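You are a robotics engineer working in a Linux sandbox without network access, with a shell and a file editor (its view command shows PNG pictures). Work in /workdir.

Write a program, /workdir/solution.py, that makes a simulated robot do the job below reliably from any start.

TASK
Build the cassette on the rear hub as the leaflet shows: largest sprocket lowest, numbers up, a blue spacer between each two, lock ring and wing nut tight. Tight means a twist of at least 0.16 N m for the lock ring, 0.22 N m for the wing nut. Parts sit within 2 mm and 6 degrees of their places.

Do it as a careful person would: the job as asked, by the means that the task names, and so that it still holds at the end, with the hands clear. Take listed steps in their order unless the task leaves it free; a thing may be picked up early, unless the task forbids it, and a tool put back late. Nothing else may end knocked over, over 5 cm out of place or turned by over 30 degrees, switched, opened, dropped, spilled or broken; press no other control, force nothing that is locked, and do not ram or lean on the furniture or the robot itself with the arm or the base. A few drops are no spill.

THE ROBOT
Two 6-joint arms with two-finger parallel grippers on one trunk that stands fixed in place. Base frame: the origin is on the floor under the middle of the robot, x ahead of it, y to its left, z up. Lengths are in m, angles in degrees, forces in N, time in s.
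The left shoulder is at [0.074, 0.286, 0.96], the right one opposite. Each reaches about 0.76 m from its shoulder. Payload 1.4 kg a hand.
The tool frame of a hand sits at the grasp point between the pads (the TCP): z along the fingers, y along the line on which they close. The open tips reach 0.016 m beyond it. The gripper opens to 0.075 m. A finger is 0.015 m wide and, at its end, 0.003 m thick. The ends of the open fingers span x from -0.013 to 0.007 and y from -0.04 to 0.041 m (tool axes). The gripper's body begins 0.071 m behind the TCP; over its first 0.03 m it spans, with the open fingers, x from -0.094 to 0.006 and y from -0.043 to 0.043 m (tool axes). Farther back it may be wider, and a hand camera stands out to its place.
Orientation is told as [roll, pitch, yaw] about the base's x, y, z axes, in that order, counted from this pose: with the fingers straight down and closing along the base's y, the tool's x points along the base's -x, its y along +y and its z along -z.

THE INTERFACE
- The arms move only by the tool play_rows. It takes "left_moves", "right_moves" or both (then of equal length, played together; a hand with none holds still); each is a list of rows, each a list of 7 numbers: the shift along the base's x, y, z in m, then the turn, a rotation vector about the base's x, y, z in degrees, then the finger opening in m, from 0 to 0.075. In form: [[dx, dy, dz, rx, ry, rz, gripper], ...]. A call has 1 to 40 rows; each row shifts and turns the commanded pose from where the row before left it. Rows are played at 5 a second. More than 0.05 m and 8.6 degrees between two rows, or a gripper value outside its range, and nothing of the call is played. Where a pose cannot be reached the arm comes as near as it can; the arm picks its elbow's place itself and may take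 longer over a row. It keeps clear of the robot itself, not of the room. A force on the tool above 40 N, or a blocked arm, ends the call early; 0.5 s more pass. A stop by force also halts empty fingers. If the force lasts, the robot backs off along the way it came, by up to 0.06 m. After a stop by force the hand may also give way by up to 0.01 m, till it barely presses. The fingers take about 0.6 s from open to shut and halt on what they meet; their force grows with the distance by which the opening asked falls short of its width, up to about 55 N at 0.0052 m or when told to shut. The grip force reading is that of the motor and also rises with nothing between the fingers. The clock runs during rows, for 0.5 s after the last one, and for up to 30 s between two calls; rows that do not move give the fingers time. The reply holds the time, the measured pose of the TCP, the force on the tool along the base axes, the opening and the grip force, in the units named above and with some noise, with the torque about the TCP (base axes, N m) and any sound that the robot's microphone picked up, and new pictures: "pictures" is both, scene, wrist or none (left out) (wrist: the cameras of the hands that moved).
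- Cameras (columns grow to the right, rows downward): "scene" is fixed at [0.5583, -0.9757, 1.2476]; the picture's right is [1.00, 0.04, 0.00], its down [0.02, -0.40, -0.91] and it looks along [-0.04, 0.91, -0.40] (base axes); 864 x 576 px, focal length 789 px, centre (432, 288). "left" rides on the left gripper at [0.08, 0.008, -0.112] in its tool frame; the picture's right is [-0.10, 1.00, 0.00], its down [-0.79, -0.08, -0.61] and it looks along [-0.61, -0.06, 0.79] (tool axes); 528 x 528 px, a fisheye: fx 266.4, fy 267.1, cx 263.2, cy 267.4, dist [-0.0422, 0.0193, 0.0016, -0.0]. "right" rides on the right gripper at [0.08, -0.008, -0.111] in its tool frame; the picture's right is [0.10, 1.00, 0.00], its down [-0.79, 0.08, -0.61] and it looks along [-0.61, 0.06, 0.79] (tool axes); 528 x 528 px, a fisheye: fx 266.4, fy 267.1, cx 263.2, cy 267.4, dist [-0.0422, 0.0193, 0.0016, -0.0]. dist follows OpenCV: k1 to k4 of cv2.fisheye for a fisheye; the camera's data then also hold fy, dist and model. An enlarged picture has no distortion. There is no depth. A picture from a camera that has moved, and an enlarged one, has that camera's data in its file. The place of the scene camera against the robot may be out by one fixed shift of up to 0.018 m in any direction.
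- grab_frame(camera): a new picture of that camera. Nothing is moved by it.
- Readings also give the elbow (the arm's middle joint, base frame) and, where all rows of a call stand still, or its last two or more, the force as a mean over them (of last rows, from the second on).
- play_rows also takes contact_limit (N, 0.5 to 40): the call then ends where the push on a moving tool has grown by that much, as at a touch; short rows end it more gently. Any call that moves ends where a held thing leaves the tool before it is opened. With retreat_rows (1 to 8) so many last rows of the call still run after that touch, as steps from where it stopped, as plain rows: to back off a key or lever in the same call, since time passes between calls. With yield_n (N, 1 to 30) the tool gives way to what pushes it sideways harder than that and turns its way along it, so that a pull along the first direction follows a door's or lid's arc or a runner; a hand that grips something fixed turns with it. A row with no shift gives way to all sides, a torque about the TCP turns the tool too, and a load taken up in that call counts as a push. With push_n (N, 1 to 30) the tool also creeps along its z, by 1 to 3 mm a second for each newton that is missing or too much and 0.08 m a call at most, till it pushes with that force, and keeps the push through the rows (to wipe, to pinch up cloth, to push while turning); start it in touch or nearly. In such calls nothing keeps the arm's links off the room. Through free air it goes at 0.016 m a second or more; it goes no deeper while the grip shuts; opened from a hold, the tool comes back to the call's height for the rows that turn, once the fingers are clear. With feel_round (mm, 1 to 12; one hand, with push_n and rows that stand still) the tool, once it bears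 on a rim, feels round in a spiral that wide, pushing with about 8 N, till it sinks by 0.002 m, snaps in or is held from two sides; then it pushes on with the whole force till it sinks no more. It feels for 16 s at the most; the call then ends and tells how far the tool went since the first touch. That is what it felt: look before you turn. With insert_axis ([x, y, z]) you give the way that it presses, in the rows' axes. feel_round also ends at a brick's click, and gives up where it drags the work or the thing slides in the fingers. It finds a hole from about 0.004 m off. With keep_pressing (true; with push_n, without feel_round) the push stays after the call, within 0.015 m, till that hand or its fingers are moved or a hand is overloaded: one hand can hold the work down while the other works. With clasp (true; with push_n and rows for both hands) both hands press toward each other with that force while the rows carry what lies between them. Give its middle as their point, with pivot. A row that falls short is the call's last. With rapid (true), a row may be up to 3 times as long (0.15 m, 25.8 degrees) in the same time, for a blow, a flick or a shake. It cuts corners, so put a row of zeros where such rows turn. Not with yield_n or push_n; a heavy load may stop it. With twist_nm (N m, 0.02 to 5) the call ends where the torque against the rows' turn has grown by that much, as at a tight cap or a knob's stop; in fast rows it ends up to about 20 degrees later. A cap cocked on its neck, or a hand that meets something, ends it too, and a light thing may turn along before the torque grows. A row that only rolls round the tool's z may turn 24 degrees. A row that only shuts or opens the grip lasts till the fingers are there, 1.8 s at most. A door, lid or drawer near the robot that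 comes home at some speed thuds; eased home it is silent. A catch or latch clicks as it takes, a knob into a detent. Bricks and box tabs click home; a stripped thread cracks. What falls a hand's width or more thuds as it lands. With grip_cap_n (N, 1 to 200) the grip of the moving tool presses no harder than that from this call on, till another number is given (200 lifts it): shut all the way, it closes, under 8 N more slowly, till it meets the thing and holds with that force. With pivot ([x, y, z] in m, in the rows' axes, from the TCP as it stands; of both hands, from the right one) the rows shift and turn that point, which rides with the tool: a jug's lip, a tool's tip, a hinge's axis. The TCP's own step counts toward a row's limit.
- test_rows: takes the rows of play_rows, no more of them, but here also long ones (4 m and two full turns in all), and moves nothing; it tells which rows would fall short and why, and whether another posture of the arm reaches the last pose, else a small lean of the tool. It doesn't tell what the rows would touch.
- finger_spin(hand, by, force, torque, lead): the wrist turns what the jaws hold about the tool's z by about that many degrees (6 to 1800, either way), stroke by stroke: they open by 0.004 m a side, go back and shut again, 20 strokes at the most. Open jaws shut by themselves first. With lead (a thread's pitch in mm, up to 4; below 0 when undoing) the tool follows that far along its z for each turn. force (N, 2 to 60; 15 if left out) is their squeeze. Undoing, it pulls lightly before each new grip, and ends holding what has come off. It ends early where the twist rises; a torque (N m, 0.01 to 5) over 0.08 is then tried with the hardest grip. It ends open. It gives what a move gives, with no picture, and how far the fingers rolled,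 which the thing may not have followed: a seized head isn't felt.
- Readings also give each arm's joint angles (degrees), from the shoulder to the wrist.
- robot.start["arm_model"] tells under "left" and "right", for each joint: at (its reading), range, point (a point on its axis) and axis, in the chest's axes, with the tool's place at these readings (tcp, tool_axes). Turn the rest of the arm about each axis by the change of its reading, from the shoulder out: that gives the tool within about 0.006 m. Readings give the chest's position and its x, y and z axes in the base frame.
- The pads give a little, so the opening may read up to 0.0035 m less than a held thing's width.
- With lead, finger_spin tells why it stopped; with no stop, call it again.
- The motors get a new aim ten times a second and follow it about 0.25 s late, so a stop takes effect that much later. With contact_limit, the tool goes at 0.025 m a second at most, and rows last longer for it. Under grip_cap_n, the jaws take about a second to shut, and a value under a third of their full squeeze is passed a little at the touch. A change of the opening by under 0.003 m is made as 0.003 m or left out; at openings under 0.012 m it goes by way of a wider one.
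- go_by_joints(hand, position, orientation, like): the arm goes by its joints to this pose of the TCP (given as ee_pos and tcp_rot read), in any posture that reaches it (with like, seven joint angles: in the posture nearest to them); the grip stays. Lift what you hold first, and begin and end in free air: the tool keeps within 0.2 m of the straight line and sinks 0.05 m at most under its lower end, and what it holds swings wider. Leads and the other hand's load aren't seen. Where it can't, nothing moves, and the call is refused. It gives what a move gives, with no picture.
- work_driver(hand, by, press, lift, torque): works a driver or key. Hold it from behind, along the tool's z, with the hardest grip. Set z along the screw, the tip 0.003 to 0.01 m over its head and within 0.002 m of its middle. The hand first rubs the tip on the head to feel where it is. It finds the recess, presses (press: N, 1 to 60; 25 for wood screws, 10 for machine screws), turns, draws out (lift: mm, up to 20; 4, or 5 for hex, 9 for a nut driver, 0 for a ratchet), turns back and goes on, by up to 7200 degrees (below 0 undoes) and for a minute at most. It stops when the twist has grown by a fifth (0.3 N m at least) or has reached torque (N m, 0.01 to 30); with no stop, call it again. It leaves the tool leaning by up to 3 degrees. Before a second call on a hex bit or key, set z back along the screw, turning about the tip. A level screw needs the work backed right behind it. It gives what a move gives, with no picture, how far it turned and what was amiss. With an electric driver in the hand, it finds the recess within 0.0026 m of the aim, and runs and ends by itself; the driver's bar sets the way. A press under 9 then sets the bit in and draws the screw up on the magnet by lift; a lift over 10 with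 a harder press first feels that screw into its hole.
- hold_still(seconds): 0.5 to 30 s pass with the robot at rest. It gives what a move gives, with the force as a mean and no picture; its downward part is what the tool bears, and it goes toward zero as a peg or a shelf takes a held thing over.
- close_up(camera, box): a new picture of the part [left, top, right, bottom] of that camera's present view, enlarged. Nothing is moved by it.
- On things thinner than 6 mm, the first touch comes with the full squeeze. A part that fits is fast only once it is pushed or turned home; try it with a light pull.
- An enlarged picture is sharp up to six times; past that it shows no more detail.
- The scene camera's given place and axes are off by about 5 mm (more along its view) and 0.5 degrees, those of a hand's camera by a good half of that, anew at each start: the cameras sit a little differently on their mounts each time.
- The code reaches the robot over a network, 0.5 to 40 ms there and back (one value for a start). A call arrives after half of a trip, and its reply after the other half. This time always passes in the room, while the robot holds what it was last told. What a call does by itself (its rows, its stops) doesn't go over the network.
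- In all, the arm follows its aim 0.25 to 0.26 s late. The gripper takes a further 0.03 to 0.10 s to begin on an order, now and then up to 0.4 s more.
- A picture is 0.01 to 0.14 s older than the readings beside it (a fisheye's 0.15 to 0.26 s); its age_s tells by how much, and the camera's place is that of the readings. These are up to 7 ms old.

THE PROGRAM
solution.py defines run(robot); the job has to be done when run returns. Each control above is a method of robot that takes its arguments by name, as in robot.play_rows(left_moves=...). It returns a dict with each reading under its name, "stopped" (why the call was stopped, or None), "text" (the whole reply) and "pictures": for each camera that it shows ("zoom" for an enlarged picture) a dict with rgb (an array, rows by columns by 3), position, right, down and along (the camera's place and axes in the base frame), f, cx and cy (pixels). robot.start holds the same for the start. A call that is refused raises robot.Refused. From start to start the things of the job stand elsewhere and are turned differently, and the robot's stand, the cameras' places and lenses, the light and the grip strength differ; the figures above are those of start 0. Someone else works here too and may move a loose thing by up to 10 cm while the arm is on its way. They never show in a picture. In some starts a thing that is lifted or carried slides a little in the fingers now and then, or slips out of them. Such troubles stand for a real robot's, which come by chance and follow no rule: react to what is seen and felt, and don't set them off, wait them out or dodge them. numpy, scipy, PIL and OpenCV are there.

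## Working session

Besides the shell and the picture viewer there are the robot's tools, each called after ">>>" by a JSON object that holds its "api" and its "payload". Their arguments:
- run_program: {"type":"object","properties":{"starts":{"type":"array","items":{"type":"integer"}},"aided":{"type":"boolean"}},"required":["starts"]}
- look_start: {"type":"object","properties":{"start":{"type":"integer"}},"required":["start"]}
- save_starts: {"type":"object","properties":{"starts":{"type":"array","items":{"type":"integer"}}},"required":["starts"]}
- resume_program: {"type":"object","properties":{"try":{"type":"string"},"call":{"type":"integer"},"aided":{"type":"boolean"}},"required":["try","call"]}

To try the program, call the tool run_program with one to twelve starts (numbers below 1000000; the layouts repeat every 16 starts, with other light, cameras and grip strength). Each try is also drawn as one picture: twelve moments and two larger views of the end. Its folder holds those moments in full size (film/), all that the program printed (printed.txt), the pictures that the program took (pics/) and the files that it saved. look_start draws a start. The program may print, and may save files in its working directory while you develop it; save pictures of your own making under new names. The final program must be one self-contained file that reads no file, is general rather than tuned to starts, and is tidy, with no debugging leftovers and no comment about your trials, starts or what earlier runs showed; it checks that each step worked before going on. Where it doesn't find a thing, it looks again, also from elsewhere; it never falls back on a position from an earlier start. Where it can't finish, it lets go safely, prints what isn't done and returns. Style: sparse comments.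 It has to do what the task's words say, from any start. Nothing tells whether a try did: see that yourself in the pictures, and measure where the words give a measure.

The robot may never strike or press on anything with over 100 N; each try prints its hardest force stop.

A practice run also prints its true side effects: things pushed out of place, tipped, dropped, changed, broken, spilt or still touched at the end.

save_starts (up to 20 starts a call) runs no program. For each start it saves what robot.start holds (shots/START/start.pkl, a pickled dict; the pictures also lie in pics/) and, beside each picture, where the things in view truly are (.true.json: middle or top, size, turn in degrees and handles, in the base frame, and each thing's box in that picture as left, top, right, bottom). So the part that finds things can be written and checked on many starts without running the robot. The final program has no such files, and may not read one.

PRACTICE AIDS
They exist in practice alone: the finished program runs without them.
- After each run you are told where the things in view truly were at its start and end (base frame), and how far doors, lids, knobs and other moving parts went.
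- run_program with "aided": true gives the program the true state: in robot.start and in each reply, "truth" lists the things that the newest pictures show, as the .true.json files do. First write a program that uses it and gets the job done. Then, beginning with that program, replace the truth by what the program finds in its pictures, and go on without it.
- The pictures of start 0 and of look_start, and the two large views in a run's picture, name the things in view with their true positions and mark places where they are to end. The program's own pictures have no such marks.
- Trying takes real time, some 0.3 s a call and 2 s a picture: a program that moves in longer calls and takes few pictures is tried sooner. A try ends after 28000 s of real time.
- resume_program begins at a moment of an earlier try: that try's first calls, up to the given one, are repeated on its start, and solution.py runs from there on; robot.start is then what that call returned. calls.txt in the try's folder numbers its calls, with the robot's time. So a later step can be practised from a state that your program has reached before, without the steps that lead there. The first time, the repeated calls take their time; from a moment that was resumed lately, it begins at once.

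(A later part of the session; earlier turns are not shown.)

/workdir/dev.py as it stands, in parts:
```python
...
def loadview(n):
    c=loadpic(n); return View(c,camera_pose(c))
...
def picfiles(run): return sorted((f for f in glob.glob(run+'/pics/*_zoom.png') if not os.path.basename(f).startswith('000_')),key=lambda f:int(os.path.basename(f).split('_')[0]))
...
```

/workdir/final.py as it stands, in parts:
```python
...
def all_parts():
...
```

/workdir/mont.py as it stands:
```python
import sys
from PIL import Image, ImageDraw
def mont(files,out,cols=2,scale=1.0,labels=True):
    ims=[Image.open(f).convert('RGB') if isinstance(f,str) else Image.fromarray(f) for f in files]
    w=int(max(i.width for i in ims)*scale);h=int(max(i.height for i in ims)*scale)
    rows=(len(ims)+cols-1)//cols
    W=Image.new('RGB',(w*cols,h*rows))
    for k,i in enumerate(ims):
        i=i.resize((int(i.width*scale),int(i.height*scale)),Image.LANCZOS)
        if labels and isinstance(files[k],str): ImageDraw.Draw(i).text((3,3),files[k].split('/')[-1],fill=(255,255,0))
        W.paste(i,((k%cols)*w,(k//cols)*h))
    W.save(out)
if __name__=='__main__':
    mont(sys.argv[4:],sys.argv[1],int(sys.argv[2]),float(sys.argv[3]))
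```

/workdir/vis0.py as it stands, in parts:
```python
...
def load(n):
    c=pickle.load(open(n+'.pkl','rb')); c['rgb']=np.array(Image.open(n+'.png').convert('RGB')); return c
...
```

View /tmp/m.png

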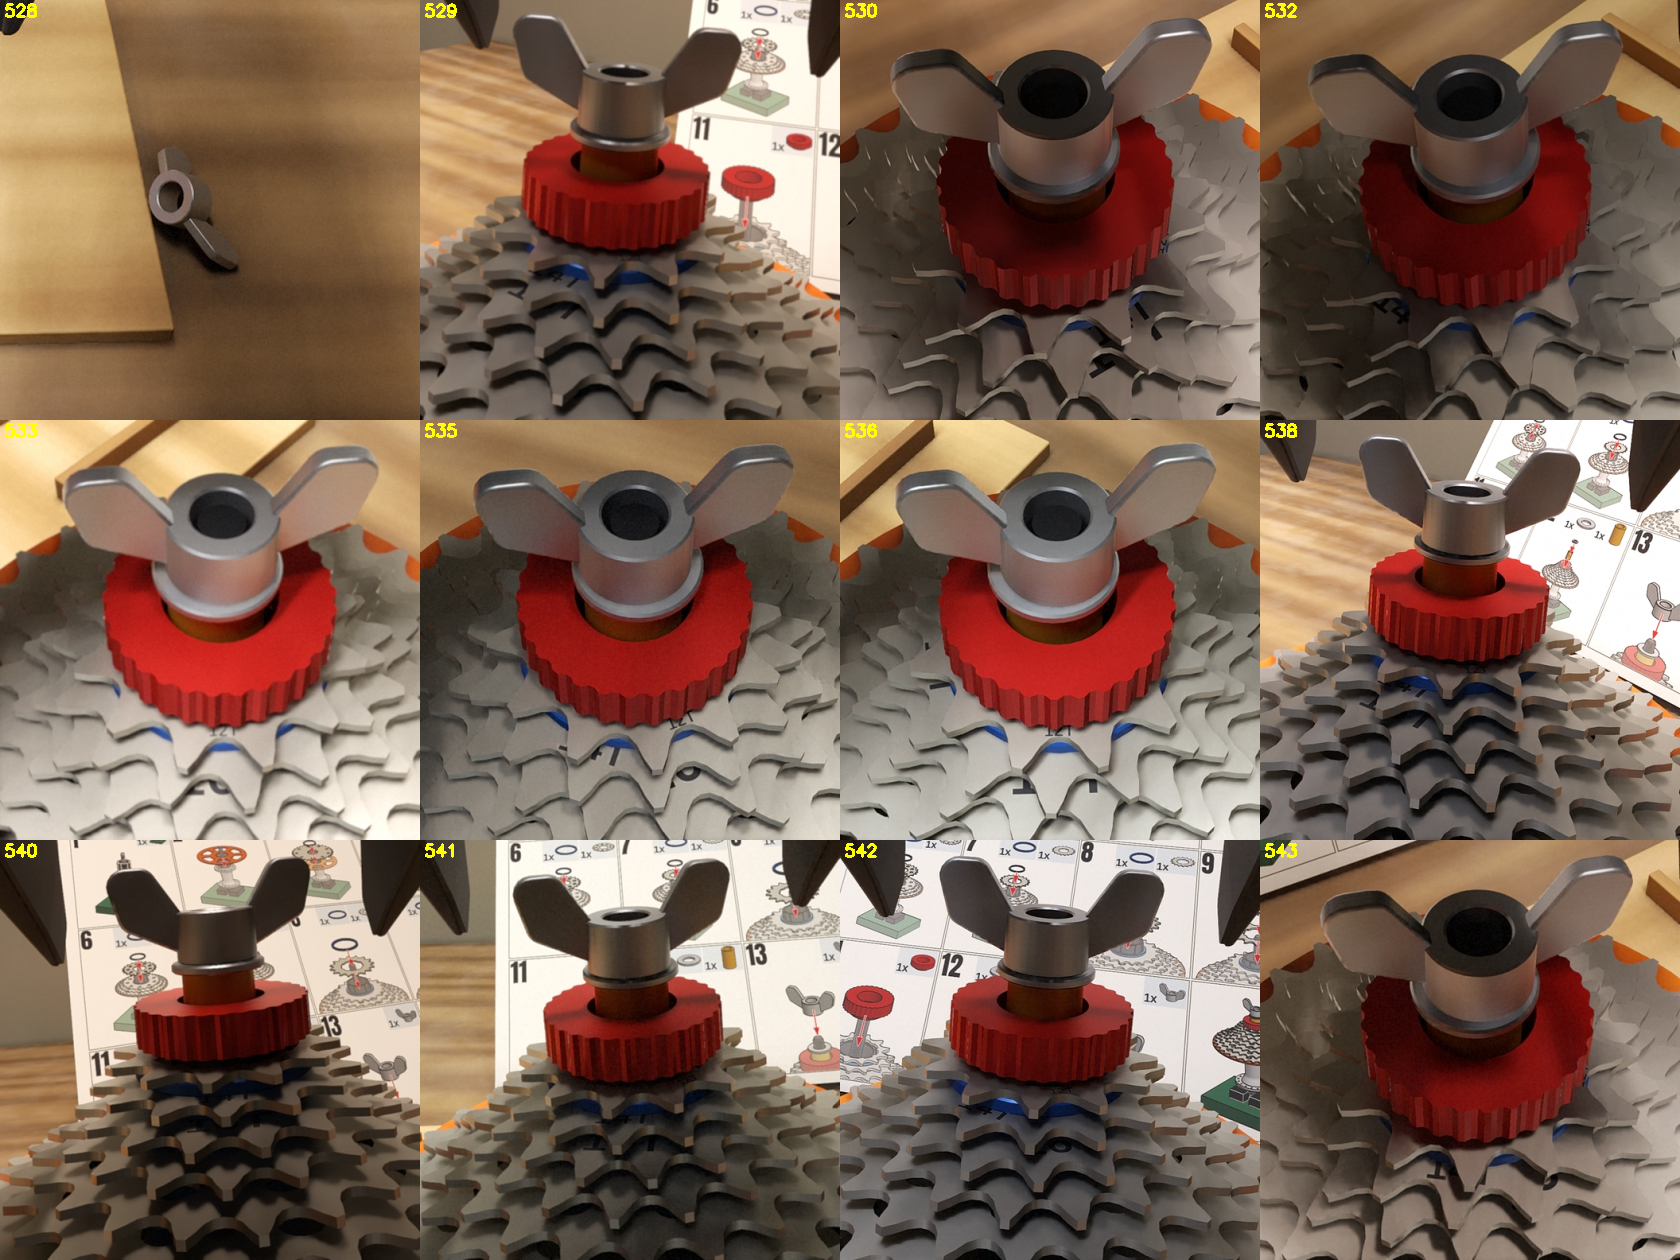

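```bash
cd /workdir && cat src/c_parts.py src/f_bench.py
```

```text
# ---------------------------------------------------------------- the parts

TOOTH = (0, 0.08, 0.16, 0.24, 0.32, 0.425, 0.5), (-3.85, -3.7, -3.25, -2.35, -0.7, 2.1, 2.25)
SPLINE = 40.0
Thread = collections.namedtuple("Thread", "start pitch tight")


def notched(count, width, radius, notch):
    """Radii of a circle with evenly spread notches, the first on the x axis."""
    return np.where(abs(radius * sin(wrap(ANGLES, 360 / count))) < width / 2, notch, radius)


def oblong(length, width):
    return 0.5 / np.maximum(abs(cos(ANGLES)) / length, abs(sin(ANGLES)) / width)


def blueness(rgb):
    return np.log((2 * rgb[..., 2] + 16) / (rgb[..., 0] + rgb[..., 1] + 16))


class Part:
    """Its frame lies in the middle of its underside.

    seat: its height on the hub (mm), from the top of the freehub. mouth: the height at which it begins to go on.
    period: the turn after which its outline repeats, 0 if it is round.
    stand: how far over the table it is laid out (mm).
    pose: where it lies, if that is known. place: its pose in the hub's frame, once it is fitted.
    """

    fair_match = 0.36

    def __init__(self, name, bodies, seat, period=0.0, stand=21.0, colour=None, mouth=0.0, thread=None):
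        self.name, self.shape, self.seat, self.period = name, Shape(bodies), seat * MM, period
        self.radius, self.height, self.stand, self.colour = bodies[0].radius, bodies[0].high, stand * MM, colour
        self.outline, self.repeat, self.mouth, self.thread = self.shape, period, mouth * MM, thread
        self.pose, self.place, self.disturbed = None, None, False
        rim = heading(np.arange(0, 360, 30)) * self.radius
        self.hull = np.vstack([rim, rim + Z * self.height] + [b.points for b in bodies if isinstance(b, Block)])
        self.middle = Z * self.hull[:, 2].max() / 2
        self.face = heading(np.arange(0, 360, 15)) * (bodies[0].bore.radius.max() + 1.4 * MM) + Z * self.height

    def turned(self, pose, doubt=180.0, apart=1.4 * MM):
        """The pose in each turn that needs trying when its own is known to within so many degrees."""
        half = min(doubt, self.period / 2)
        count = int(np.radians(half) * self.shape.radius / apart + 0.5)
        return [pose @ flat(0 * Z, k * half / (count + 0.5)) for k in range(-count, count + 1)]

    def either_way_up(self, pose):
        return [pose]

    def nearest(self, pose, other):
        """Of the turns that leave it as it is, the one nearest to another pose."""
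        off = (pose.inv @ other).yaw
        return pose @ flat(0 * Z, off - wrap(off, self.repeat) if self.repeat else off)

    def tipped(self, pose, rings, share=1.0):
        """The pose and, if the part has fallen, rings of ever more tilted ones."""
        pace = share * np.clip(np.degrees(8 * MM / self.radius), 7, 14)
        return [pose] + [pose.turned(k * pace * axis) for k in range(1, rings * self.disturbed + 1)
                         for axis in heading(np.arange(6 * k) * 60 / k)]

    def spots(self, view, point, count):
        """Where it may lie round a point of an overhead view: (match, guesses)."""
        guesses = [turn for pose in self.tipped(flat(point), 3 if self.radius > 0.025 else 4)
                   for turn in self.turned(pose, apart=2.5 * MM)]
        found, strict = [], 0.6 if self.disturbed else 1.0
        for match, pose in search(view, self.outline, guesses, 0.075, count=count + 2 * self.disturbed):
            apart = all(norm(pose.p - other.p) > self.radius / 2 for _, other in found)
            if match > strict * self.fair_match and apart and self.has_colour(view, pose, strict / 2):
                found.append((match, pose))
        return [(match, [turn for tip in self.tipped(pose, 1, 0.5) for turn in self.turned(tip, apart=1.4 * MM / strict)])
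                for match, pose in found[:count + 2]]

    def stands_out(self, view, pose):
        """Whether it has its look as it lies on the bench."""
        return self.has_colour(view, pose)

    def has_colour(self, view, pose, share=0.5):
        if self.colour is None:
            return True
        rgb = sample(view.rgb, view.project(pose @ self.face)[None])[0].astype(float)
        return np.mean(self.colour(*rgb.T)) > share

    def find(self, views, guesses, radius, tilt, others=()):
        """Its fit, when nothing sure is known of its turn."""
        return locate(views, self.outline, guesses, radius, (tilt, tilt, 8 if self.period else 0.01), others)

    def refit(self, view, others):
        """Its fit close to where it was last seen."""
        return locate([view], self.shape, [self.pose], 6 * MM, (2, 2, 2 if self.period else 0.01), others)


class Sprocket(Part):
    fair_match = 0.24

    def __init__(self, teeth, seat):
        pitch = 360 / teeth
        circle = 6.35 / sin(pitch / 2)
        rim = circle + np.interp(abs(wrap(ANGLES, pitch)) / pitch, *TOOTH)
        holes = [((circle - 13.25) * heading(a), 4.2) for a in range(10, 360, 40) if teeth > 20]
        super().__init__(f"{teeth}-tooth sprocket", [Prism(0, 1.8, rim, notched(9, 4.4, 17.6, 16.3), holes)], seat, pitch)
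        self.teeth, self.outline, self.repeat = teeth, Shape([Prism(0, 1.8, rim)]), 360 / np.gcd(teeth, 9)

    @property
    def railed(self):
        """Whether it lies on rails whose corners reach its rim."""
        return 16 <= self.teeth <= 21 and not self.disturbed

    def find(self, views, guesses, radius, tilt, others=()):
        """Fits the teeth, then tries each of them for the one at which the splines begin."""
        pose = super().find(views, guesses, radius, tilt, others).pose
        turns = [pose @ flat(0 * Z, k * self.period) for k in range(self.teeth // np.gcd(self.teeth, 9))]
        pose = max(turns, key=lambda turn: agreement(views[0], self.shape, turn, others))
        return Fit(views, self.shape, pose, [2 * MM] * 3 + [tilt, tilt, 2], others, spans=(3, 2))


class Tall(Part):
    """A part that may have fallen over. tone: 1 if it is bluer than the wood, -1 if yellower."""

    def __init__(self, name, bodies, seat, period, stand, tone, mouth, thread=None):
        super().__init__(name, bodies, seat, period, stand, mouth=mouth, thread=thread)
        self.tone = tone

    def either_way_up(self, pose):
        return [pose] if self.period else [pose, pose @ Pose(self.height * Z, rot(180 * X))]

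    def postures(self, point):
        middle = Pose(-self.middle)
        tips = [(45, 0), (68, 0), (90, 0), (90, 17), (90, -17), (112, 0), (135, 0)] if self.period else [(90, 0)]
        return self.turned(flat(point) @ middle, apart=2.5 * MM) + [
            flat(point, yaw) @ Pose(R=rot(X * tip) @ rot(Z * roll)) @ middle
            for tip, roll in tips for yaw in range(0, 360 if self.period else 180, 15)]

    def spots(self, view, point, _):
        tone = blueness(cv2.GaussianBlur(view.smooth, (0, 0), 1))
        wood = tone[(view.smooth[..., 0] > view.smooth[..., 1]) & (tone < -0.25)]
        odd = (tone - np.median(np.r_[wood, 0])) * self.tone > 0.22
        odd = cv2.morphologyEx(odd.astype(np.uint8), cv2.MORPH_OPEN, np.ones((4, 4)))
        _, _, boxes, middles = cv2.connectedComponentsWithStats(cv2.dilate(odd, np.ones((5, 5))))
        size, found = view.pixel_size(point), []
        for box, middle in zip(boxes[1:], middles[1:]):
            off = (middle - view.project(point)) * [size, -size]
            fill = box[4] * size ** 2 / (self.shape.radius * 2 * self.hull[:, 2].max())
            if abs(off).max() < 0.075 and 0.25 < fill < 2 and box[2:4].max() * size < 2 * self.shape.radius + 0.025:
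                found.append((0.2 - abs(off).max(), self.postures(point + np.r_[off, 0.01])))
        return found

    def stands_out(self, view, pose):
        inside = pose @ (np.vstack([0.7 * self.radius * RING + Z * self.height * share for share in (0.3, 0.7)]))
        around = pose @ self.middle + (self.shape.radius + 0.01) * heading(np.arange(0, 360, 15))
        inside, around = (np.median(blueness(sample(view.smooth, view.project(p)[None]))) for p in (inside, around))
        return (inside - around) * self.tone > 0.2

    def find(self, views, guesses, radius, _, others=()):
        slack = (12, 12, 12 if self.period else 0.01)
        return locate(views, self.shape, guesses, radius, slack, others, tries=6)

    def refit(self, view, others):
        rolls, slack = (0, -17, 17) if self.period and self.pose.tilt > 60 else (0,), (4, 4, 4 if self.period else 0.01)
        fits = [locate([view], self.shape, [self.pose @ flat(0 * Z, roll)], 6 * MM, slack, others) for roll in rolls]
        return max(fits, key=lambda fit: fit.score + 0.02 * (fit is fits[0]))


def all_parts():
    parts = [Part("spoke guard", [Prism(0, 2, 68.5, 17.6)], -38)]
    for k, teeth in enumerate((32, 28, 24, 21, 18, 16, 14, 12)):
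        if k:
            parts.append(Part("spacer", [Prism(0, 3, 21.0, 17.6, step=0.7, bevel=0.5)], 4.73 * k - 38.95, stand=23,
                              colour=lambda r, g, b: b > 0.95 * r))
        parts.append(Sprocket(teeth, 4.73 * k - 36))
    ring = [Prism(0, 8.9, 20.2 + 0.42 * cos(30 * ANGLES), 10.45, step=0.7), Prism(-4.2, 0, 14.0, 10.45, levels=(0,))]
    wing = zip((7.7, 20.85, 22.35, 24.6, 24, 21.8, 16.65, 14.7, 7.7), (2.1, 8.8, 10.65, 19.6, 21.7, 22.9, 22.95, 22, 11.3))
    wing = np.array([(r, y, z) for r, z in wing for y in (-1.76, 1.76)])
    nut = [Prism(0, 12, 9.3, 5.5, step=0.5, bevel=0.2), Block(wing), Block(wing * [-1, 1, 1])]
    return parts + [
        Part("lock ring", ring, 1.3, 12, stand=13, colour=lambda r, g, b: r - g > 2 * (g - b) + 15, mouth=5.5,
             thread=Thread(5.5 * MM, 1.05 * MM, 0.16)),
        Tall("sleeve", [Prism(0, 25.6, 8.4, 5.5, step=0.5, bevel=0.25)], -8.5, 0, stand=3, tone=-1, mouth=28.5),
        Part("washer", [Prism(0, 2, 10.9, 5.45, step=0.5, bevel=0.3)], 17, stand=22, mouth=28.5),
        Tall("wing nut", nut, 19, 180, stand=9, tone=1, mouth=28.5, thread=Thread(25.2 * MM, 1.0 * MM, 0.22))]


AXLE_TOP, HUB_HEIGHT = 0.0285, 0.15
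AXLE = [Prism(-8, 26.2, 4.93, levels=()), Prism(26.2, 28.5, 4.05, step=0.4, levels=(1,))]
FREEHUB = [Prism(-38, -1.5, notched(9, 5.7, 17.4, 15.0), step=0.7), Prism(-38, -12, 16.0, levels=(0,)),
           Prism(-12, 0, 16.0, 13.6, levels=(1,), bevel=0.45)]
SPOKES = [(24.5 * heading(a), 1.25) for a in np.arange(16) * 22.5]
FLANGE = [Prism(-43.6, -38, 21.03), Prism(-46.9, -43.6, 29.05, holes=SPOKES)]
BARREL = [Prism(-98, -46.8, 17.0, levels=()), Prism(-130, -101.3, 19.0, levels=())]
FOOT = Prism(-150, -130, oblong(130, 100), step=3, levels=(1,), bevel=0.5)
LOWER = [Prism(-101.3, -98, 29.05, holes=SPOKES), FOOT]
HUB_POSTS = MM * np.array([(0, 0, 5, 0, 28), (0, 0, 17.5, -38, 0), (0, 0, 30, -130, -38)] + [
    (x, y, 18, -150, -130) for x in (-50, -25, 0, 25, 50) for y in (-35, -12, 12, 35)])
HEAD = np.vstack([0.02 * RING - 0.03 * Z, AXLE_TOP * Z])
RIBS = Shape(FREEHUB[:1], [*AXLE, *FREEHUB[1:], *FLANGE])


def green_feet(view, point):
    """Green oblongs in an overhead view that may be the hub's foot: (misfit, pose of the hub)."""
    red, green, blue = view.smooth.transpose(2, 0, 1)
    mask = ((green > 1.12 * red + 2) & (green > blue)).astype(np.uint8)
    size, found = view.pixel_size(point), []
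    for outline in cv2.findContours(mask, cv2.RETR_EXTERNAL, cv2.CHAIN_APPROX_SIMPLE)[0]:
        middle, sides, angle = cv2.minAreaRect(outline)
        misfit = norm(np.sort(sides) * size - [0.10, 0.13])
        if misfit < 0.05:
            at = point + np.r_[(middle - view.project(point)) * [size, -size], -FOOT.high]
            found.append((misfit, flat(at, -angle)))
    return found


# ---------------------------------------------------------------- the hand, in tool axes

TIP = [(4.5, 0, 16), (-5, 0, 16), (4.5, 2.9, 16), (-5, 2.9, 16), (5, 0, -4), (-21.5, 0, -4), (5, 7.3, -4), (-21.5, 4, -4)]
ROOT = [(5, 0, -3), (-20, 0, -3), (5, 7.2, -3), (-20, 4, -3), (6, 0, -66), (-74, 0, -66), (6, 25, -66), (-74, 10, -66)]
TIPS, ROOTS = ({s: Block(np.array(corners) * [1, s, 1], 0.3) for s in (1, -1)} for corners in (TIP, ROOT))
PALM = [Block(itertools.product((-94, 6), (-43, 43), (-101, -60)), 3),
        Block([(-44 + 32 * cos(a), 32 * sin(a), z) for a in range(0, 360, 45) for z in (-200, -101)], 3)]
CAMERA = [Block(itertools.product((76, 100), (-14, 14), (-136, -109)), 3),
          Block(itertools.product((-12, 76), (-5, 5), (-130, -120)), 3)]
CORNER = np.array([6.8, 0.0, 16.2]) * MM


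def hand_shape(width):
    tips, roots = ([Placed(blocks[s], Pose(Y * s * width / 2)) for s in (1, -1)] for blocks in (TIPS, ROOTS))
    return Shape(tips, roots + PALM)


def hand_points(width):
    fingers = [blocks[s].points + Y * s * width / 2 for blocks in (TIPS, ROOTS) for s in (1, -1)]
    return np.vstack(fingers + [block.points for block in PALM + CAMERA])


# ---------------------------------------------------------------- the bench and what is on it

TABLE, STANDS = 0.74, 0.021
CELL, GOOD = 0.25, 0.5
CELLS = [np.array([x, y, TABLE + STANDS]) for y in (0.42, 0.17, -0.08, -0.33) for x in (0.31, 0.56)]


def post_round(points):
    middle = points.mean(0)
    return np.array([*middle[:2], np.hypot(*(points - middle)[:, :2].T).max(), points[:, 2].min(), points[:, 2].max()])


class Bench:
    """post: the pose, by its readings, from which the left hand's camera watches the hub.

    give: how much slimmer than their parts the stands are taken to be.
    """

    def __init__(self, robot):
        self.arms = {name: Arm(robot, name) for name in HANDS}
        self.parts, self.built, self.stands, self.loose = all_parts(), [], [], []
        self.hub = self.post = self.hub_by_readings = None
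        self.sites, self.give = {}, 0.0

    @property
    def table(self):
        return TABLE if self.hub is None else self.hub.p[2] - HUB_HEIGHT

    @property
    def to_do(self):
        return self.parts[len(self.built):]

    def stack(self):
        """The hub with what is on it."""
        bodies = [Placed(body, part.place) for part in self.built[-4:] for body in part.shape.bodies]
        lowest = [Placed(part.shape.bodies[0], part.place) for part in self.built[:-4][:1]]
        return Shape([*AXLE, *FREEHUB, *bodies, *([] if lowest else FLANGE)], BARREL + lowest)

    def hub_posts(self):
        own = [np.r_[(self.hub @ np.r_[post[:2], 0])[:2], post[2], post[3:] + self.hub.p[2]] for post in HUB_POSTS]
        return np.array(own + [post_round(self.hub @ part.place @ part.hull) for part in self.built])

    def room(self, arm, without=None, alone=False):
        """What is in an arm's way; a part that it is to take is not, nor what that lies on."""
        balls = np.zeros((0, 4)) if alone else balls_of(self.arms[OTHER[arm.name]])
        if self.hub is None:
            return Room(TABLE + HUB_HEIGHT + AXLE_TOP + 0.01, [], balls)
        posts = self.stands + [post_round(part.pose @ part.hull) for part in self.to_do if part.pose is not None]
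        if without is not None:
            at, reach = (without.pose @ without.middle)[:2], without.radius * without.disturbed
            posts = [post for post in posts if norm(post[:2] - at) > post[2] + reach]
        posts = [post - [0, 0, min(self.give, 0.7 * post[2]), 0, 0] for post in posts]
        return Room(self.table, [*posts, *self.hub_posts(), *map(post_round, self.loose)], balls)

    def narrow_way(self, arm, goal, margin):
        """A way with a small margin, or None; a hand that is hemmed in first backs off to where it has most room."""
        room, start = self.room(arm), arm.target
        way = room.route(arm, goal, margin)
        if way or room.fits(arm, start, arm.width)[1] > 0.012:
            return way
        side = max([Z, *RING, *unit(RING + Z)], key=lambda side: sum(
            room.fits(arm, start.shifted(side * distance), arm.width)[1] for distance in (0.005, 0.01, 0.02, 0.03)))
        log('BACK OFF', arm.name, side)
        arm.glide(start.shifted(0.03 * side), 0.3)
        return room.route(arm, goal, margin)

    def go(self, arm, goal):
        """Moves through free air; the other arm makes way if it has to."""
        for _ in range(2):
            arm.rest_aim()
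            way = self.room(arm).route(arm, goal)
            if way is None:
                self.park(self.arms[OTHER[arm.name]])
                way = self.room(arm).route(arm, goal) or self.narrow_way(arm, goal, 0.008)
            if way is None:
                raise Failed(f"the {arm.name} arm has no clear way")
            arm.follow(way)
            if not arm.strayed(0.02, 5):
                return
            log('STRAYED go', step(arm.read, arm.aim) * [1000, 1000, 1000, 1, 1, 1], last_text())

    def make_room(self, arm, poses):
        """Sends the other arm away if it stands near any of these poses."""
        other = self.arms[OTHER[arm.name]]
        if any(gap_between(arm_balls(arm.base, arm.joints(pose), OPEN, arm.load), balls_of(other)) < 0.05 for pose in poses):
            self.park(other)

    def park(self, arm):
        bearing = 35 * SIDE[arm.name]
        goal = Pose(arm.base + 0.28 * heading(bearing) + 0.08 * Z, attitude(bearing, 15))
        arm.rest_aim()
        way = self.room(arm).route(arm, goal) or self.narrow_way(arm, goal, 0.005)
        if way is None:
            raise Failed(f"the {arm.name} arm cannot make way")
        arm.follow(way)

    def look_down_on(self, point, again=0):
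        arm = min(self.arms.values(), key=lambda arm: norm(point - arm.base))
        room = self.room(arm, alone=True)
        for pose in lookouts(arm, point, [0.38], range(70 - 10 * again, 30, -5), [(0, 25, -25)[again % 3]], [12]):
            spare, gap = room.fits(arm, pose, OPEN)
            if spare > 6 and gap > 0.025:
                self.go(arm, pose)
                return arm
        return None

    def taken(self, part, pose):
        """Whether another part is known to lie there; one that has fallen may lie on another."""
        return any(norm((other.pose @ other.middle - pose @ part.middle)[:2]) <
                   (part.radius * (other.name == part.name) if part.disturbed else other.radius + part.radius / 2 + 5 * MM)
                   for other in self.to_do if other.pose is not None)

    def scan(self, cell, wanted, again):
        """Looks over a cell for the wanted parts; gives the places where the hub may stand."""
        arm = self.look_down_on(cell, again)
        if arm is None:
            return []
        if arm.mount_score < 0.6:
            arm.calibrate()
        kinds, spots, feet, seen = [part.name for part in self.parts], [], [], []
        for dx, dy in itertools.product((-CELL / 4, CELL / 4), repeat=2):
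            point = np.array([cell[0] + dx, cell[1] + dy, self.table])
            view = overhead(arm.close_up(point + 0.02 * Z + 0.125 * RING, 0), point + 0.015 * Z, 0.15)
            if self.built and self.post is None:
                guard = self.built[0]
                feet += [(0.03 * (1 - match), guesses[0].shifted(-guard.seat * Z))
                         for match, guesses in guard.spots(view, point + (HUB_HEIGHT + guard.seat) * Z, 1)]
            feet += green_feet(view, point + 0.015 * Z)
            for part in {part.name: part for part in wanted}.values():
                stand = min(part.stand, 0.013) if part.disturbed else part.stand
                spots += [(*spot, part) for spot in part.spots(view, point + stand * Z, kinds.count(part.name))]
        missed, read, pose = [], arm.read, arm.pose
        for _, guesses, kind in sorted(spots, key=lambda spot: -spot[0]):
            part, at = next((p for p in wanted if p.name == kind.name and p.pose is None), None), guesses[0] @ kind.middle
            if part is None or self.taken(part, guesses[0]) or any(k is kind and norm(p - at) < 0.015 for k, p in missed):
                continue
            view = arm.close_up(at, part.shape.radius + 0.018)
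            fit = part.find([view], guesses, 0.018, 12 if part.disturbed else 3, [arm.blind()])
            if fit.score > GOOD and part.stands_out(view, fit.pose):
                part.pose = fit.pose
                seen.append((part, arm.pose.inv @ fit.pose))
            else:
                missed.append((kind, at))
        for part, held in seen:
            if part.height < 5 * MM and part.pose.tilt < 6 and not part.disturbed:
                arm.learn_tilt(arm.pose @ held, 0.04 / part.radius)
        for part, held in seen:
            part.pose = arm.pose @ held
        return [(misfit, arm.corrected(read) @ pose.inv @ foot) for misfit, foot in feet]

    def survey(self, parts, near=None):
        """Looks for these parts, and for the hub if it is lost, going over the bench up to three times."""
        for again in range(3):
            feet = []
            for part in parts:
                part.disturbed |= again == 2 and part.pose is None
            for cell in CELLS if near is None else sorted(CELLS, key=lambda cell: norm(cell - near)):
                wanted = [part for part in parts if part.pose is None]
                if wanted or self.post is None and not any(misfit < 0.012 for misfit, _ in feet):
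                    feet += self.scan(cell, wanted, again)
            for _, guess in sorted(feet, key=lambda foot: foot[0])[:4]:
                if self.post is None:
                    self.find_hub(guess)
            if self.post is not None and all(part.pose is not None for part in parts):
                break
        self.line_up()
        if self.post is None or parts and parts[0].pose is None:
            raise Stuck("cannot find the " + ("hub" if self.post is None else parts[0].name))

    def line_up(self):
        """The sprockets lie in line with their rails; the 16-tooth one, which repeats in no turn, tells how."""
        railed = [part for part in self.to_do if isinstance(part, Sprocket) and part.railed and part.pose is not None]
        for part in railed:
            part.pose = part.nearest(part.pose, railed[-1].pose)

    def choose_post(self, point):
        """A pose from which the left camera sees all of a hub whose top is at this point."""
        eye = self.arms["left"]
        room = self.room(eye, alone=True)
        for pose in lookouts(eye, point - 0.04 * Z, (0.3, 0.34, 0.38), (45, 40, 35), (-20, 0, 25), [12]):
            spare, gap = room.fits(eye, pose, OPEN)
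            if spare > 6 and gap > 0.015:
                return pose
        return None

    def hub_views(self, hub):
        eye = self.arms["left"]
        return [eye.close_up(hub @ np.array([[0, 0, AXLE_TOP], [0, 0, -0.045]]), 0.03),
                eye.close_up(hub @ (0.08 * RING + FOOT.high * Z), 0.01)]

    def foot(self):
        return Shape([FOOT], self.stack().solids)

    def find_hub(self, guess):
        eye, post = self.arms["left"], self.choose_post(guess.p)
        if post is None:
            return
        if eye.opening < 0.06:
            eye.grip(OPEN)
        self.go(eye, post)
        views, blind, first = self.hub_views(guess), [eye.blind()], self.hub is None
        turns = [guess.yaw + quarter + turn for quarter in (0, 90) for turn in range(-9, 10, 3)]
        turns = turns if first else [self.hub.yaw + turn for turn in range(-45, 46, 3)]
        foot = locate(views[1:], self.foot(), [flat(guess.p, turn) for turn in turns], 0.03, (1, 1, 3), blind, tries=5).pose
        whole = Shape([*self.stack().bodies, *LOWER], self.stack().solids[len(self.stack().bodies):])
        fits = [locate(views, whole, [foot @ flat(0 * Z, a)], 0.008, (3, 3, 2), blind) for a in (0, 180)[:1 + first]]
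        fit = max(fits, key=lambda fit: fit.score + 2 * agreement(views[0], RIBS, fit.pose, blind))
        log('HUB', '%.2f' % fit.score, brief(fit.pose))
        if fit.score > (0.4 if first else 0.3) and fit.pose.tilt < 10:
            self.post, self.hub_by_readings = eye.aim, eye.read @ eye.pose.inv @ fit.pose
            self.hub, self.sites = eye.learn_tilt(fit.pose, 0.3), {}

    def watch(self):
        """Brings the left camera to its post; gives the hub's pose from there."""
        eye = self.arms["left"]
        if eye.opening < 0.06:
            eye.grip(OPEN)
        if norm(eye.aim.p - self.post.p) > MM:
            self.go(eye, eye.corrected(self.post))
        eye.rest()
        return eye.pose @ eye.read.inv @ self.hub_by_readings

    def check_hub(self):
        """Finds the hub anew if it no longer stands where it stood."""
        if self.post is not None:
            hub, eye = self.watch(), self.arms["left"]
            view = eye.close_up(hub @ (0.08 * RING + FOOT.high * Z), 0.01)
            fit = locate([view], self.foot(), [hub], 6 * MM, (0.1, 0.1, 2), [eye.blind()], rise=0.002 * MM)
            log('FOOT', '%.2f' % fit.score, brief(hub.inv @ fit.pose))
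            if fit.score > 0.4 and norm(fit.pose.p - hub.p) < 4 * MM and abs((hub.inv @ fit.pose).yaw) < 1.5:
                return
        self.post = None
        self.find_hub(self.hub)
        if self.post is None:
            self.survey([], self.hub.p)
```

```bash
cd /workdir && cat exp/e25.py; cat devhead.py | head -80; grep -n "^def " dev.py
```

```text
class Done(Exception): pass
class Short(Builder):
    strokes = 0
    def twist(self, pose, angle, rate, limit, press=0.0):
        if not press: self.strokes += 1
        if self.strokes > 1: raise Done
        return Builder.twist(self, pose, angle, rate, limit, press)
def shuffle(b, p, holds, turns):
    b.part, b.tried = p, []
    for attempt in range(3):
        try:
            if p.pose is None: b.search_bench()
            middle = (p.pose @ p.middle)[:2]
            for turn in turns:
                move = flat(np.r_[middle, 0], turn) @ Pose(np.r_[-middle, 0])
                def onward(arm, pose, hold):
                    tool = move @ pose @ hold.tool
                    return easiest(arm, b.room(arm, p, alone=True), [([tool, tool.shifted(ABOVE * Z)], hold.opening, 0)])
                g = b.best_grasp(p.pose, onward, holds)
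                if g:
                    b.arm, p.pose, b.hold, _ = g; log('=====', p.name, b.arm.name, 'shuffle %.0f' % (b.hold.width * 1e4), turn)
                    d = p.disturbed; b.pick(); b.put_down(move @ b.source)
                    if not isinstance(p, Tall): p.disturbed = d; b.stands.pop()
                    return
            log('NO GRASP'); return
        except Failed as t: log('TROUBLE', t); b.free_hand()
def run(robot):
    robot=dev_start(robot); b=Short(robot); n = layout(robot)
    try:
        b.survey(b.parts); checkpoint(b, 'p0'); nut = b.parts[19]
        ends = lambda *a: [h for h in holds_for_shifting(*a) if h.force == 25]
        if nut.pose.tilt > 60:
            shuffle(b, nut, ends, (-50, 50, 0)); shuffle(b, nut, holds_from_above, (-30, 30, 0)); nut.disturbed = False
        else:
            for k in (11, 11, 11, 13, 2, 7): shuffle(b, b.parts[k], holds_from_above, (0,)) if k in (11, 7) else None
        for p in ([b.parts[16]] if n == 2 else [b.parts[17]] if n == 1 else []) + ([] if n == 2 else [nut]):
            checkpoint(b, 'q'); b.mount(p); b.built.clear()
    except Done: log('RESULT caught')
    except Exception: log(traceback.format_exc())


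# ---- dev helpers
import pickle, io, sys, base64, zlib, time, traceback
np.set_printoptions(precision=2, suppress=True, linewidth=200)
T0 = time.time(); LIMIT = 12600; _known = {}; _first = {}
_log = open('log.txt', 'w'); _pics = {}; _keepalive = []
class Counting:
    def __init__(self, robot): self.__dict__.update(r=robot, n=0, k=0, clock=0, start=robot.start, Refused=robot.Refused, last=None)
    def __getattr__(self, name):
        f = getattr(self.r, name)
        def call(**k):
            if time.time() - T0 > LIMIT and not _keepalive: _keepalive.append(1); raise RuntimeError('out of real time')
            self.n += 1; r = f(**k); self.clock = r.get('clock', self.clock); self.last = r
            for p in (r.get('pictures') or {}).values(): self.k += 1; _pics[id(p['rgb'])] = (self.k, p['rgb'])
            for old in list(_pics)[:-30]: del _pics[old]
            for t in r.get('truth') or []:
                c = np.array(t['centre']); known = _known.setdefault(t['name'], [])
                if (c[2] < .785 or 'hub' in t['name']) and not any(norm(c - k) < .005 for k in known):
                    if self.clock > 50 and not any(abs(c[2] - .763) < .003 and _first.get(t['name'], 0) < (7 if t['name'] == 'spacer' else 1) for _ in [0]): log('TRUTH', t['name'], c * 1000, t.get('yaw'))
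                    known.append(c); _first[t['name']] = _first.get(t['name'], 0) + 1
            if r.get('stopped'): log('   STOPPED', name, r['stopped'])
            if 'ound' in r.get('text', '') and 'sound' in r.get('text', '').lower(): log('   SOUND', [l for l in r['text'].split('\n') if 'sound' in l.lower()])
            return r
        return call
ROBOT = None
def log(*a): print('[p%d %.1fs]' % (ROBOT.k, ROBOT.clock) if ROBOT else '', *a, file=_log, flush=True)
def brief(p): return '%s yaw %.1f tilt %s' % (p.p * 1000, p.yaw, rotvec(swing(Z, p.R[:, 2]))[:2])
class Pk(pickle.Pickler):
    def persistent_id(self, o):
        if isinstance(o, type) and globals().get(o.__name__) is o: return ('cls', o.__name__)
        if isinstance(o, Counting): return ('robot', 0)
        if isinstance(o, np.ndarray) and o.ndim == 3 and o.dtype == np.uint8: return ('pic', _pics.get(id(o), (0,))[0])
_recf = open('rec.pkl', 'wb'); _rec = Pk(_recf)
def record(tag, **k):
    d = dict(tag=tag, n=ROBOT.n, **k); _rec.dump(d); _recf.flush()
_locate = locate
def locate(views, shape, guess, *a, **k):
    f = _locate(views, shape, guess, *a, **k)
    fr = sys._getframe(1); record('locate', where=fr.f_code.co_name + '<' + fr.f_back.f_code.co_name, views=[slim(v) for v in views], shape=shape, guess=guess, a=a, k=k, pose=f.pose, score=f.score)
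    return f
def slim(v):
    d = dict(v.__dict__); d['rgb'] = _pics.get(id(v.rgb), (0,))[0]; d.pop('smooth'); return d
def dev_start(robot):
    global ROBOT
    ROBOT = Counting(robot); return ROBOT
def true_pose(robot, name):
    t = [t for t in robot.start['truth'] if name in t['name']][0]
    return flat([*t['centre'][:2], t['foot_top_z'][0]], t['yaw'])
def state(b):
    for p in b.parts: log('   ', p.name, brief(p.pose) if p.pose is not None else None)
    log('    hub', brief(b.hub) if b.hub is not None else None, [a.offset[3:] for a in b.arms.values()])
def dump_state(b, name='state.pkl'):
    d = dict(parts=[None if p.pose is None else (p.pose.p, p.pose.R) for p in b.parts], hub=None if b.hub is None else (b.hub.p, b.hub.R), built=len(b.built),
             arms={n: dict(base=a.base, offset=a.offset, tilt_info=a.tilt_info, tilt_sum=a.tilt_sum, mount=(a.mount.p, a.mount.R), given=(a.given_mount.p, a.given_mount.R), mount_score=a.mount_score,
                           lens={k: v for k, v in a.lens.items() if k != 'rgb'}, read=(a.read.p, a.read.R), aim=(a.aim.p, a.aim.R), opening=a.opening, width=a.width) for n, a in b.arms.items()}, n=ROBOT.n)
    pickle.dump(d, open(name, 'wb'))
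DEV_EYE = False
class Ck(pickle.Pickler):
    def persistent_id(self, o):
        if isinstance(o, type) and globals().get(o.__name__) is o: return ('cls', o.__name__)
        if isinstance(o, Counting): return ('robot', 0)
        if isinstance(o, Part): return ('part', self.parts.index(o))
        if isinstance(o, np.ndarray) and o.ndim == 3 and o.dtype == np.uint8: return ('zeros', o.shape)
def checkpoint(b, tag):
    f = io.BytesIO(); p = Ck(f); p.parts = b.parts
    p.dump((b.__dict__, [(q.pose, (q.disturbed, q.place)) for q in b.parts], ROBOT.n))
    open('ck_%d_%s.pkl' % (ROBOT.n, tag.replace(' ', '')), 'wb').write(f.getvalue()); log('CK', ROBOT.n, tag)
def restore(cls, data=None):
    best = None
    for k, c in enumerate([data] if data else [base64.b64decode(c) for c in CK]):
        parts = all_parts()
        class U(pickle.Unpickler):
            def persistent_load(self, k): return {'cls': lambda: globals()[k[1]], 'robot': lambda: ROBOT, 'part': lambda: parts[k[1]], 'zeros': lambda: np.zeros(k[1], np.uint8)}[k[0]]()
        d, ps, n = U(io.BytesIO(c)).load()
        e = sum(norm(a.read.p - ROBOT.start[h + '_ee_pos']) for h, a in d['arms'].items())
        if best is None or e < best[0]: best = e, d, ps, n, parts
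    e, d, ps, n, parts = best
    b = cls(RealStart(d)); b.__dict__.update(d)
    for q, (pose, (q.disturbed, q.place)) in zip(parts, ps): q.pose = pose
9:def loadpic(n):
13:def loadview(n):
15:def overlay(view,items,k=2,gamma=1.0,crop=None):
28:def truth(i):
34:def groups(items,sh,span=5,rq=0.5):
57:def records(run):
62:def fat(run,d):
64:def brief(p): return '%s yaw %.1f tilt %s'%(p.p*1000,p.yaw,rotvec(swing(Z,p.R[:,2]))[:2])
65:def picfiles(run): return sorted((f for f in glob.glob(run+'/pics/*_zoom.png') if not os.path.basename(f).startswith('000_')),key=lambda f:int(os.path.basename(f).split('_')[0]))
66:def cells014(st):
74:def log(*a): print(*a)
75:def record(*a,**k): pass
76:def offline(run,cls=None,name='state.pkl'):
85:def rehome(v,hub):
87:def polarity(items,sh,span=3):
101:def pics(run,ks,S=500,g=.6,cols=3,flip=True):
107:def pairs(run,ks,where='seated'):
115:def load_ck(f,cls=None):
122:def synthetic(i,rng=None,cls=None,noise=.008):
138:def last_text(): return ''
```

```bash
cd /workdir && sed -n 9,27p dev.py; sed -n 122,137p dev.py; cat > /tmp/f.py <<'E'
from dev import *
F=picfiles('runs/054_start528')
nut=all_parts()[19]
v=loadview(F[-1][:-4])
print([k for k in v.__dict__])
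import json
j=json.load(open(F[-1][:-4]+'.json')); print(j)
E
timeout 100 python3 - < /tmp/f.py; sed -n '/^class View/,/^class Prism/p' src/b_vision.py | head -70
```

```text
def loadpic(n):
    n=n.replace('.png','')
    c=pickle.load(open(n+'.pkl','rb')) if os.path.exists(n+'.pkl') else json.load(open(n+'.json'))
    c['rgb']=np.array(Image.open(n+'.png').convert('RGB')); return c
def loadview(n):
    c=loadpic(n); return View(c,camera_pose(c))
def overlay(view,items,k=2,gamma=1.0,crop=None):
    im=(255*(view.rgb/255.)**gamma).astype(np.uint8)
    im=cv2.resize(im,None,fx=k,fy=k,interpolation=cv2.INTER_CUBIC); al=[]
    for it in items:
        shape,pose=it[:2]; others=it[2] if len(it)>2 else ()
        _,px,n,o=shape.edges(view,pose,others); al.append(px)
        for p,oo in zip(px,o):
            cv2.circle(im,tuple(int(round(x*16)) for x in (p+0.5)*k-0.5),12,(255,0,0) if oo else (0,200,0),-1,cv2.LINE_AA,4)
    if crop and len(np.vstack(al)):
        px=np.vstack(al)*k; c=(px.max(0)+px.min(0))/2; h=np.ptp(px,axis=0).max()*0.58+6
        M=np.array([[crop/2/h,0,crop/2-c[0]*crop/2/h],[0,crop/2/h,crop/2-c[1]*crop/2/h]])
        im=cv2.warpAffine(im,M,(crop,crop),flags=cv2.INTER_AREA)
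    return im
def synthetic(i,rng=None,cls=None,noise=.008):
    """a Builder with true poses (small parts from a survey state of the same or any layout, via the right board)"""
    st=pickle.load(open(f'/workdir/shots/{i}/start.pkl','rb'))
    class R: start=st
    b=(cls or Builder)(R); T=truth(i); j=lambda: rng.normal(size=3)*[noise,noise,noise/3] if rng else 0
    hub=[t for t in T if 'hub' in t['name']][0]; b.hub=flat(np.array([*hub['centre'][:2],.89])+j(),hub['yaw'])
    words={32:'thirty-two',28:'twenty-eight',24:'twenty-four',21:'twenty-one',18:'eighteen',16:'sixteen',14:'fourteen'}
    sp=[t for t in T if t['name']=='spacer']; d=j()
    for p in b.parts[:15]:
        c=[t for t in T if (words.get(getattr(p,'teeth',0),'guard') in t['name'])] if p.name!='spacer' else sp[-1:]
        if p.name=='spacer': sp=sp[:-1]
        if c: p.pose=flat(np.array([*c[0]['centre'][:2],c[0]['foot_top_z'][0]])+d+(b.hub.p[2]-.89)*Z,c[0]['yaw'])
    ref=offline('/workdir/runs/017_start4',Builder); A=np.array([ref.parts[k].pose.p for k in (7,9,11,13)]); B=np.array([b.parts[k].pose.p for k in (7,9,11,13)])
    yaw=azimuth(B[1]-B[0])-azimuth(A[1]-A[0]); M=flat(B.mean(0),yaw)@Pose(-A.mean(0))
    for k in range(15,20): q=M@ref.parts[k].pose; b.parts[k].pose=flat(q.p,q.yaw)
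    return b
['rgb', 'pose', 'smooth', 'focal', 'centre', 'dist']
{'position': [0.1757, -0.3119, 1.1194], 'right': [0.0472, 0.9984, -0.0321], 'down': [0.6588, -0.0069, 0.7523], 'along': [0.7508, -0.0567, -0.658], 'f': 1449.1, 'cx': 665.9, 'cy': 671.7, 'age_s': 0.218}
class View:
    """A picture and the pose of its camera."""

    def __init__(self, picture, pose):
        self.rgb, self.pose = picture["rgb"], pose
        self.smooth = cv2.GaussianBlur(self.rgb.astype(np.float32), (0, 0), 0.8)
        self.focal = np.array([picture["f"], picture.get("fy", picture["f"])])
        self.centre = np.array([picture["cx"], picture["cy"]])
        self.dist = picture["dist"] if picture.get("model") == "fisheye" else None

    def project(self, points):
        d = self.pose.inv @ points
        if self.dist is None:
            scale = 1 / np.maximum(d[..., 2], MM)
        else:
            r = np.hypot(d[..., 0], d[..., 1]) + 1e-12
            t = np.arctan2(r, d[..., 2])
            scale = t * np.polyval([*self.dist[::-1], 1], t * t) / r
        return d[..., :2] * scale[..., None] * self.focal + self.centre

    def shows(self, px, margin=2):
        size = np.array(self.rgb.shape[1::-1])
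        return ((px > margin) & (px < size - 1 - margin)).all(-1)

    def pixel_size(self, point):
        across = self.pose.R[:, 0] if self.dist is None else unit(np.cross(point - self.pose.p, self.pose.R[:, 1]))
        return MM / norm(self.project(point + MM * across) - self.project(point))

    def grain(self, shrink):
        """Edge direction as a doubled angle, of length near 1 where there is a clear edge."""
        image = cv2.resize(np.sqrt(self.rgb.astype(np.float32)) * 16, None, fx=shrink, fy=shrink,
                           interpolation=cv2.INTER_AREA)
        gx, gy = (cv2.Sobel(image, -1, k, 1 - k) / 8 for k in (1, 0))
        field = np.dstack([(gx * gx - gy * gy).sum(2), (2 * gx * gy).sum(2)])
        return cv2.GaussianBlur(field / ((gx * gx + gy * gy).sum(2, keepdims=True) + 60), (0, 0), 0.8)


def overhead(view, centre, half, pixel=0.7 * MM):
    """The view as a camera in the same place would give it, looking straight down."""
    offsets = np.arange(-half, half, pixel)
    px = view.project(centre + offsets[None, :, None] * X - offsets[:, None, None] * Y)
    foot = (view.pose.p - centre) / pixel
    return View({"rgb": sample(view.rgb, px), "f": foot[2], "cx": half / pixel + foot[0], "cy": half / pixel - foot[1]},
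                Pose(view.pose.p, np.diag([1.0, -1.0, -1.0])))


def camera_pose(picture):
    axes = np.array([picture["right"], picture["down"], picture["along"]], float).T
    u, _, vt = np.linalg.svd(axes)
    return Pose(picture["position"], u @ vt)


def sample(image, px):
    px = px.astype(np.float32)
    return cv2.remap(image, px[..., 0], px[..., 1], cv2.INTER_LINEAR, borderMode=cv2.BORDER_REPLICATE)


# ---------------------------------------------------------------- shapes

ANGLES = np.arange(0, 360, 0.25)


class Outline:
    """A closed curve, given by its radius (mm) at each of ANGLES."""

    def __init__(self, radius, step=1.0):
        self.radius = (radius + 0 * ANGLES) * MM
        curve = heading(ANGLES) * self.radius[:, None]
        curve = np.vstack([curve, curve[:1]])
        run = np.r_[0, np.linalg.norm(np.diff(curve, axis=0), axis=1).cumsum()]
```

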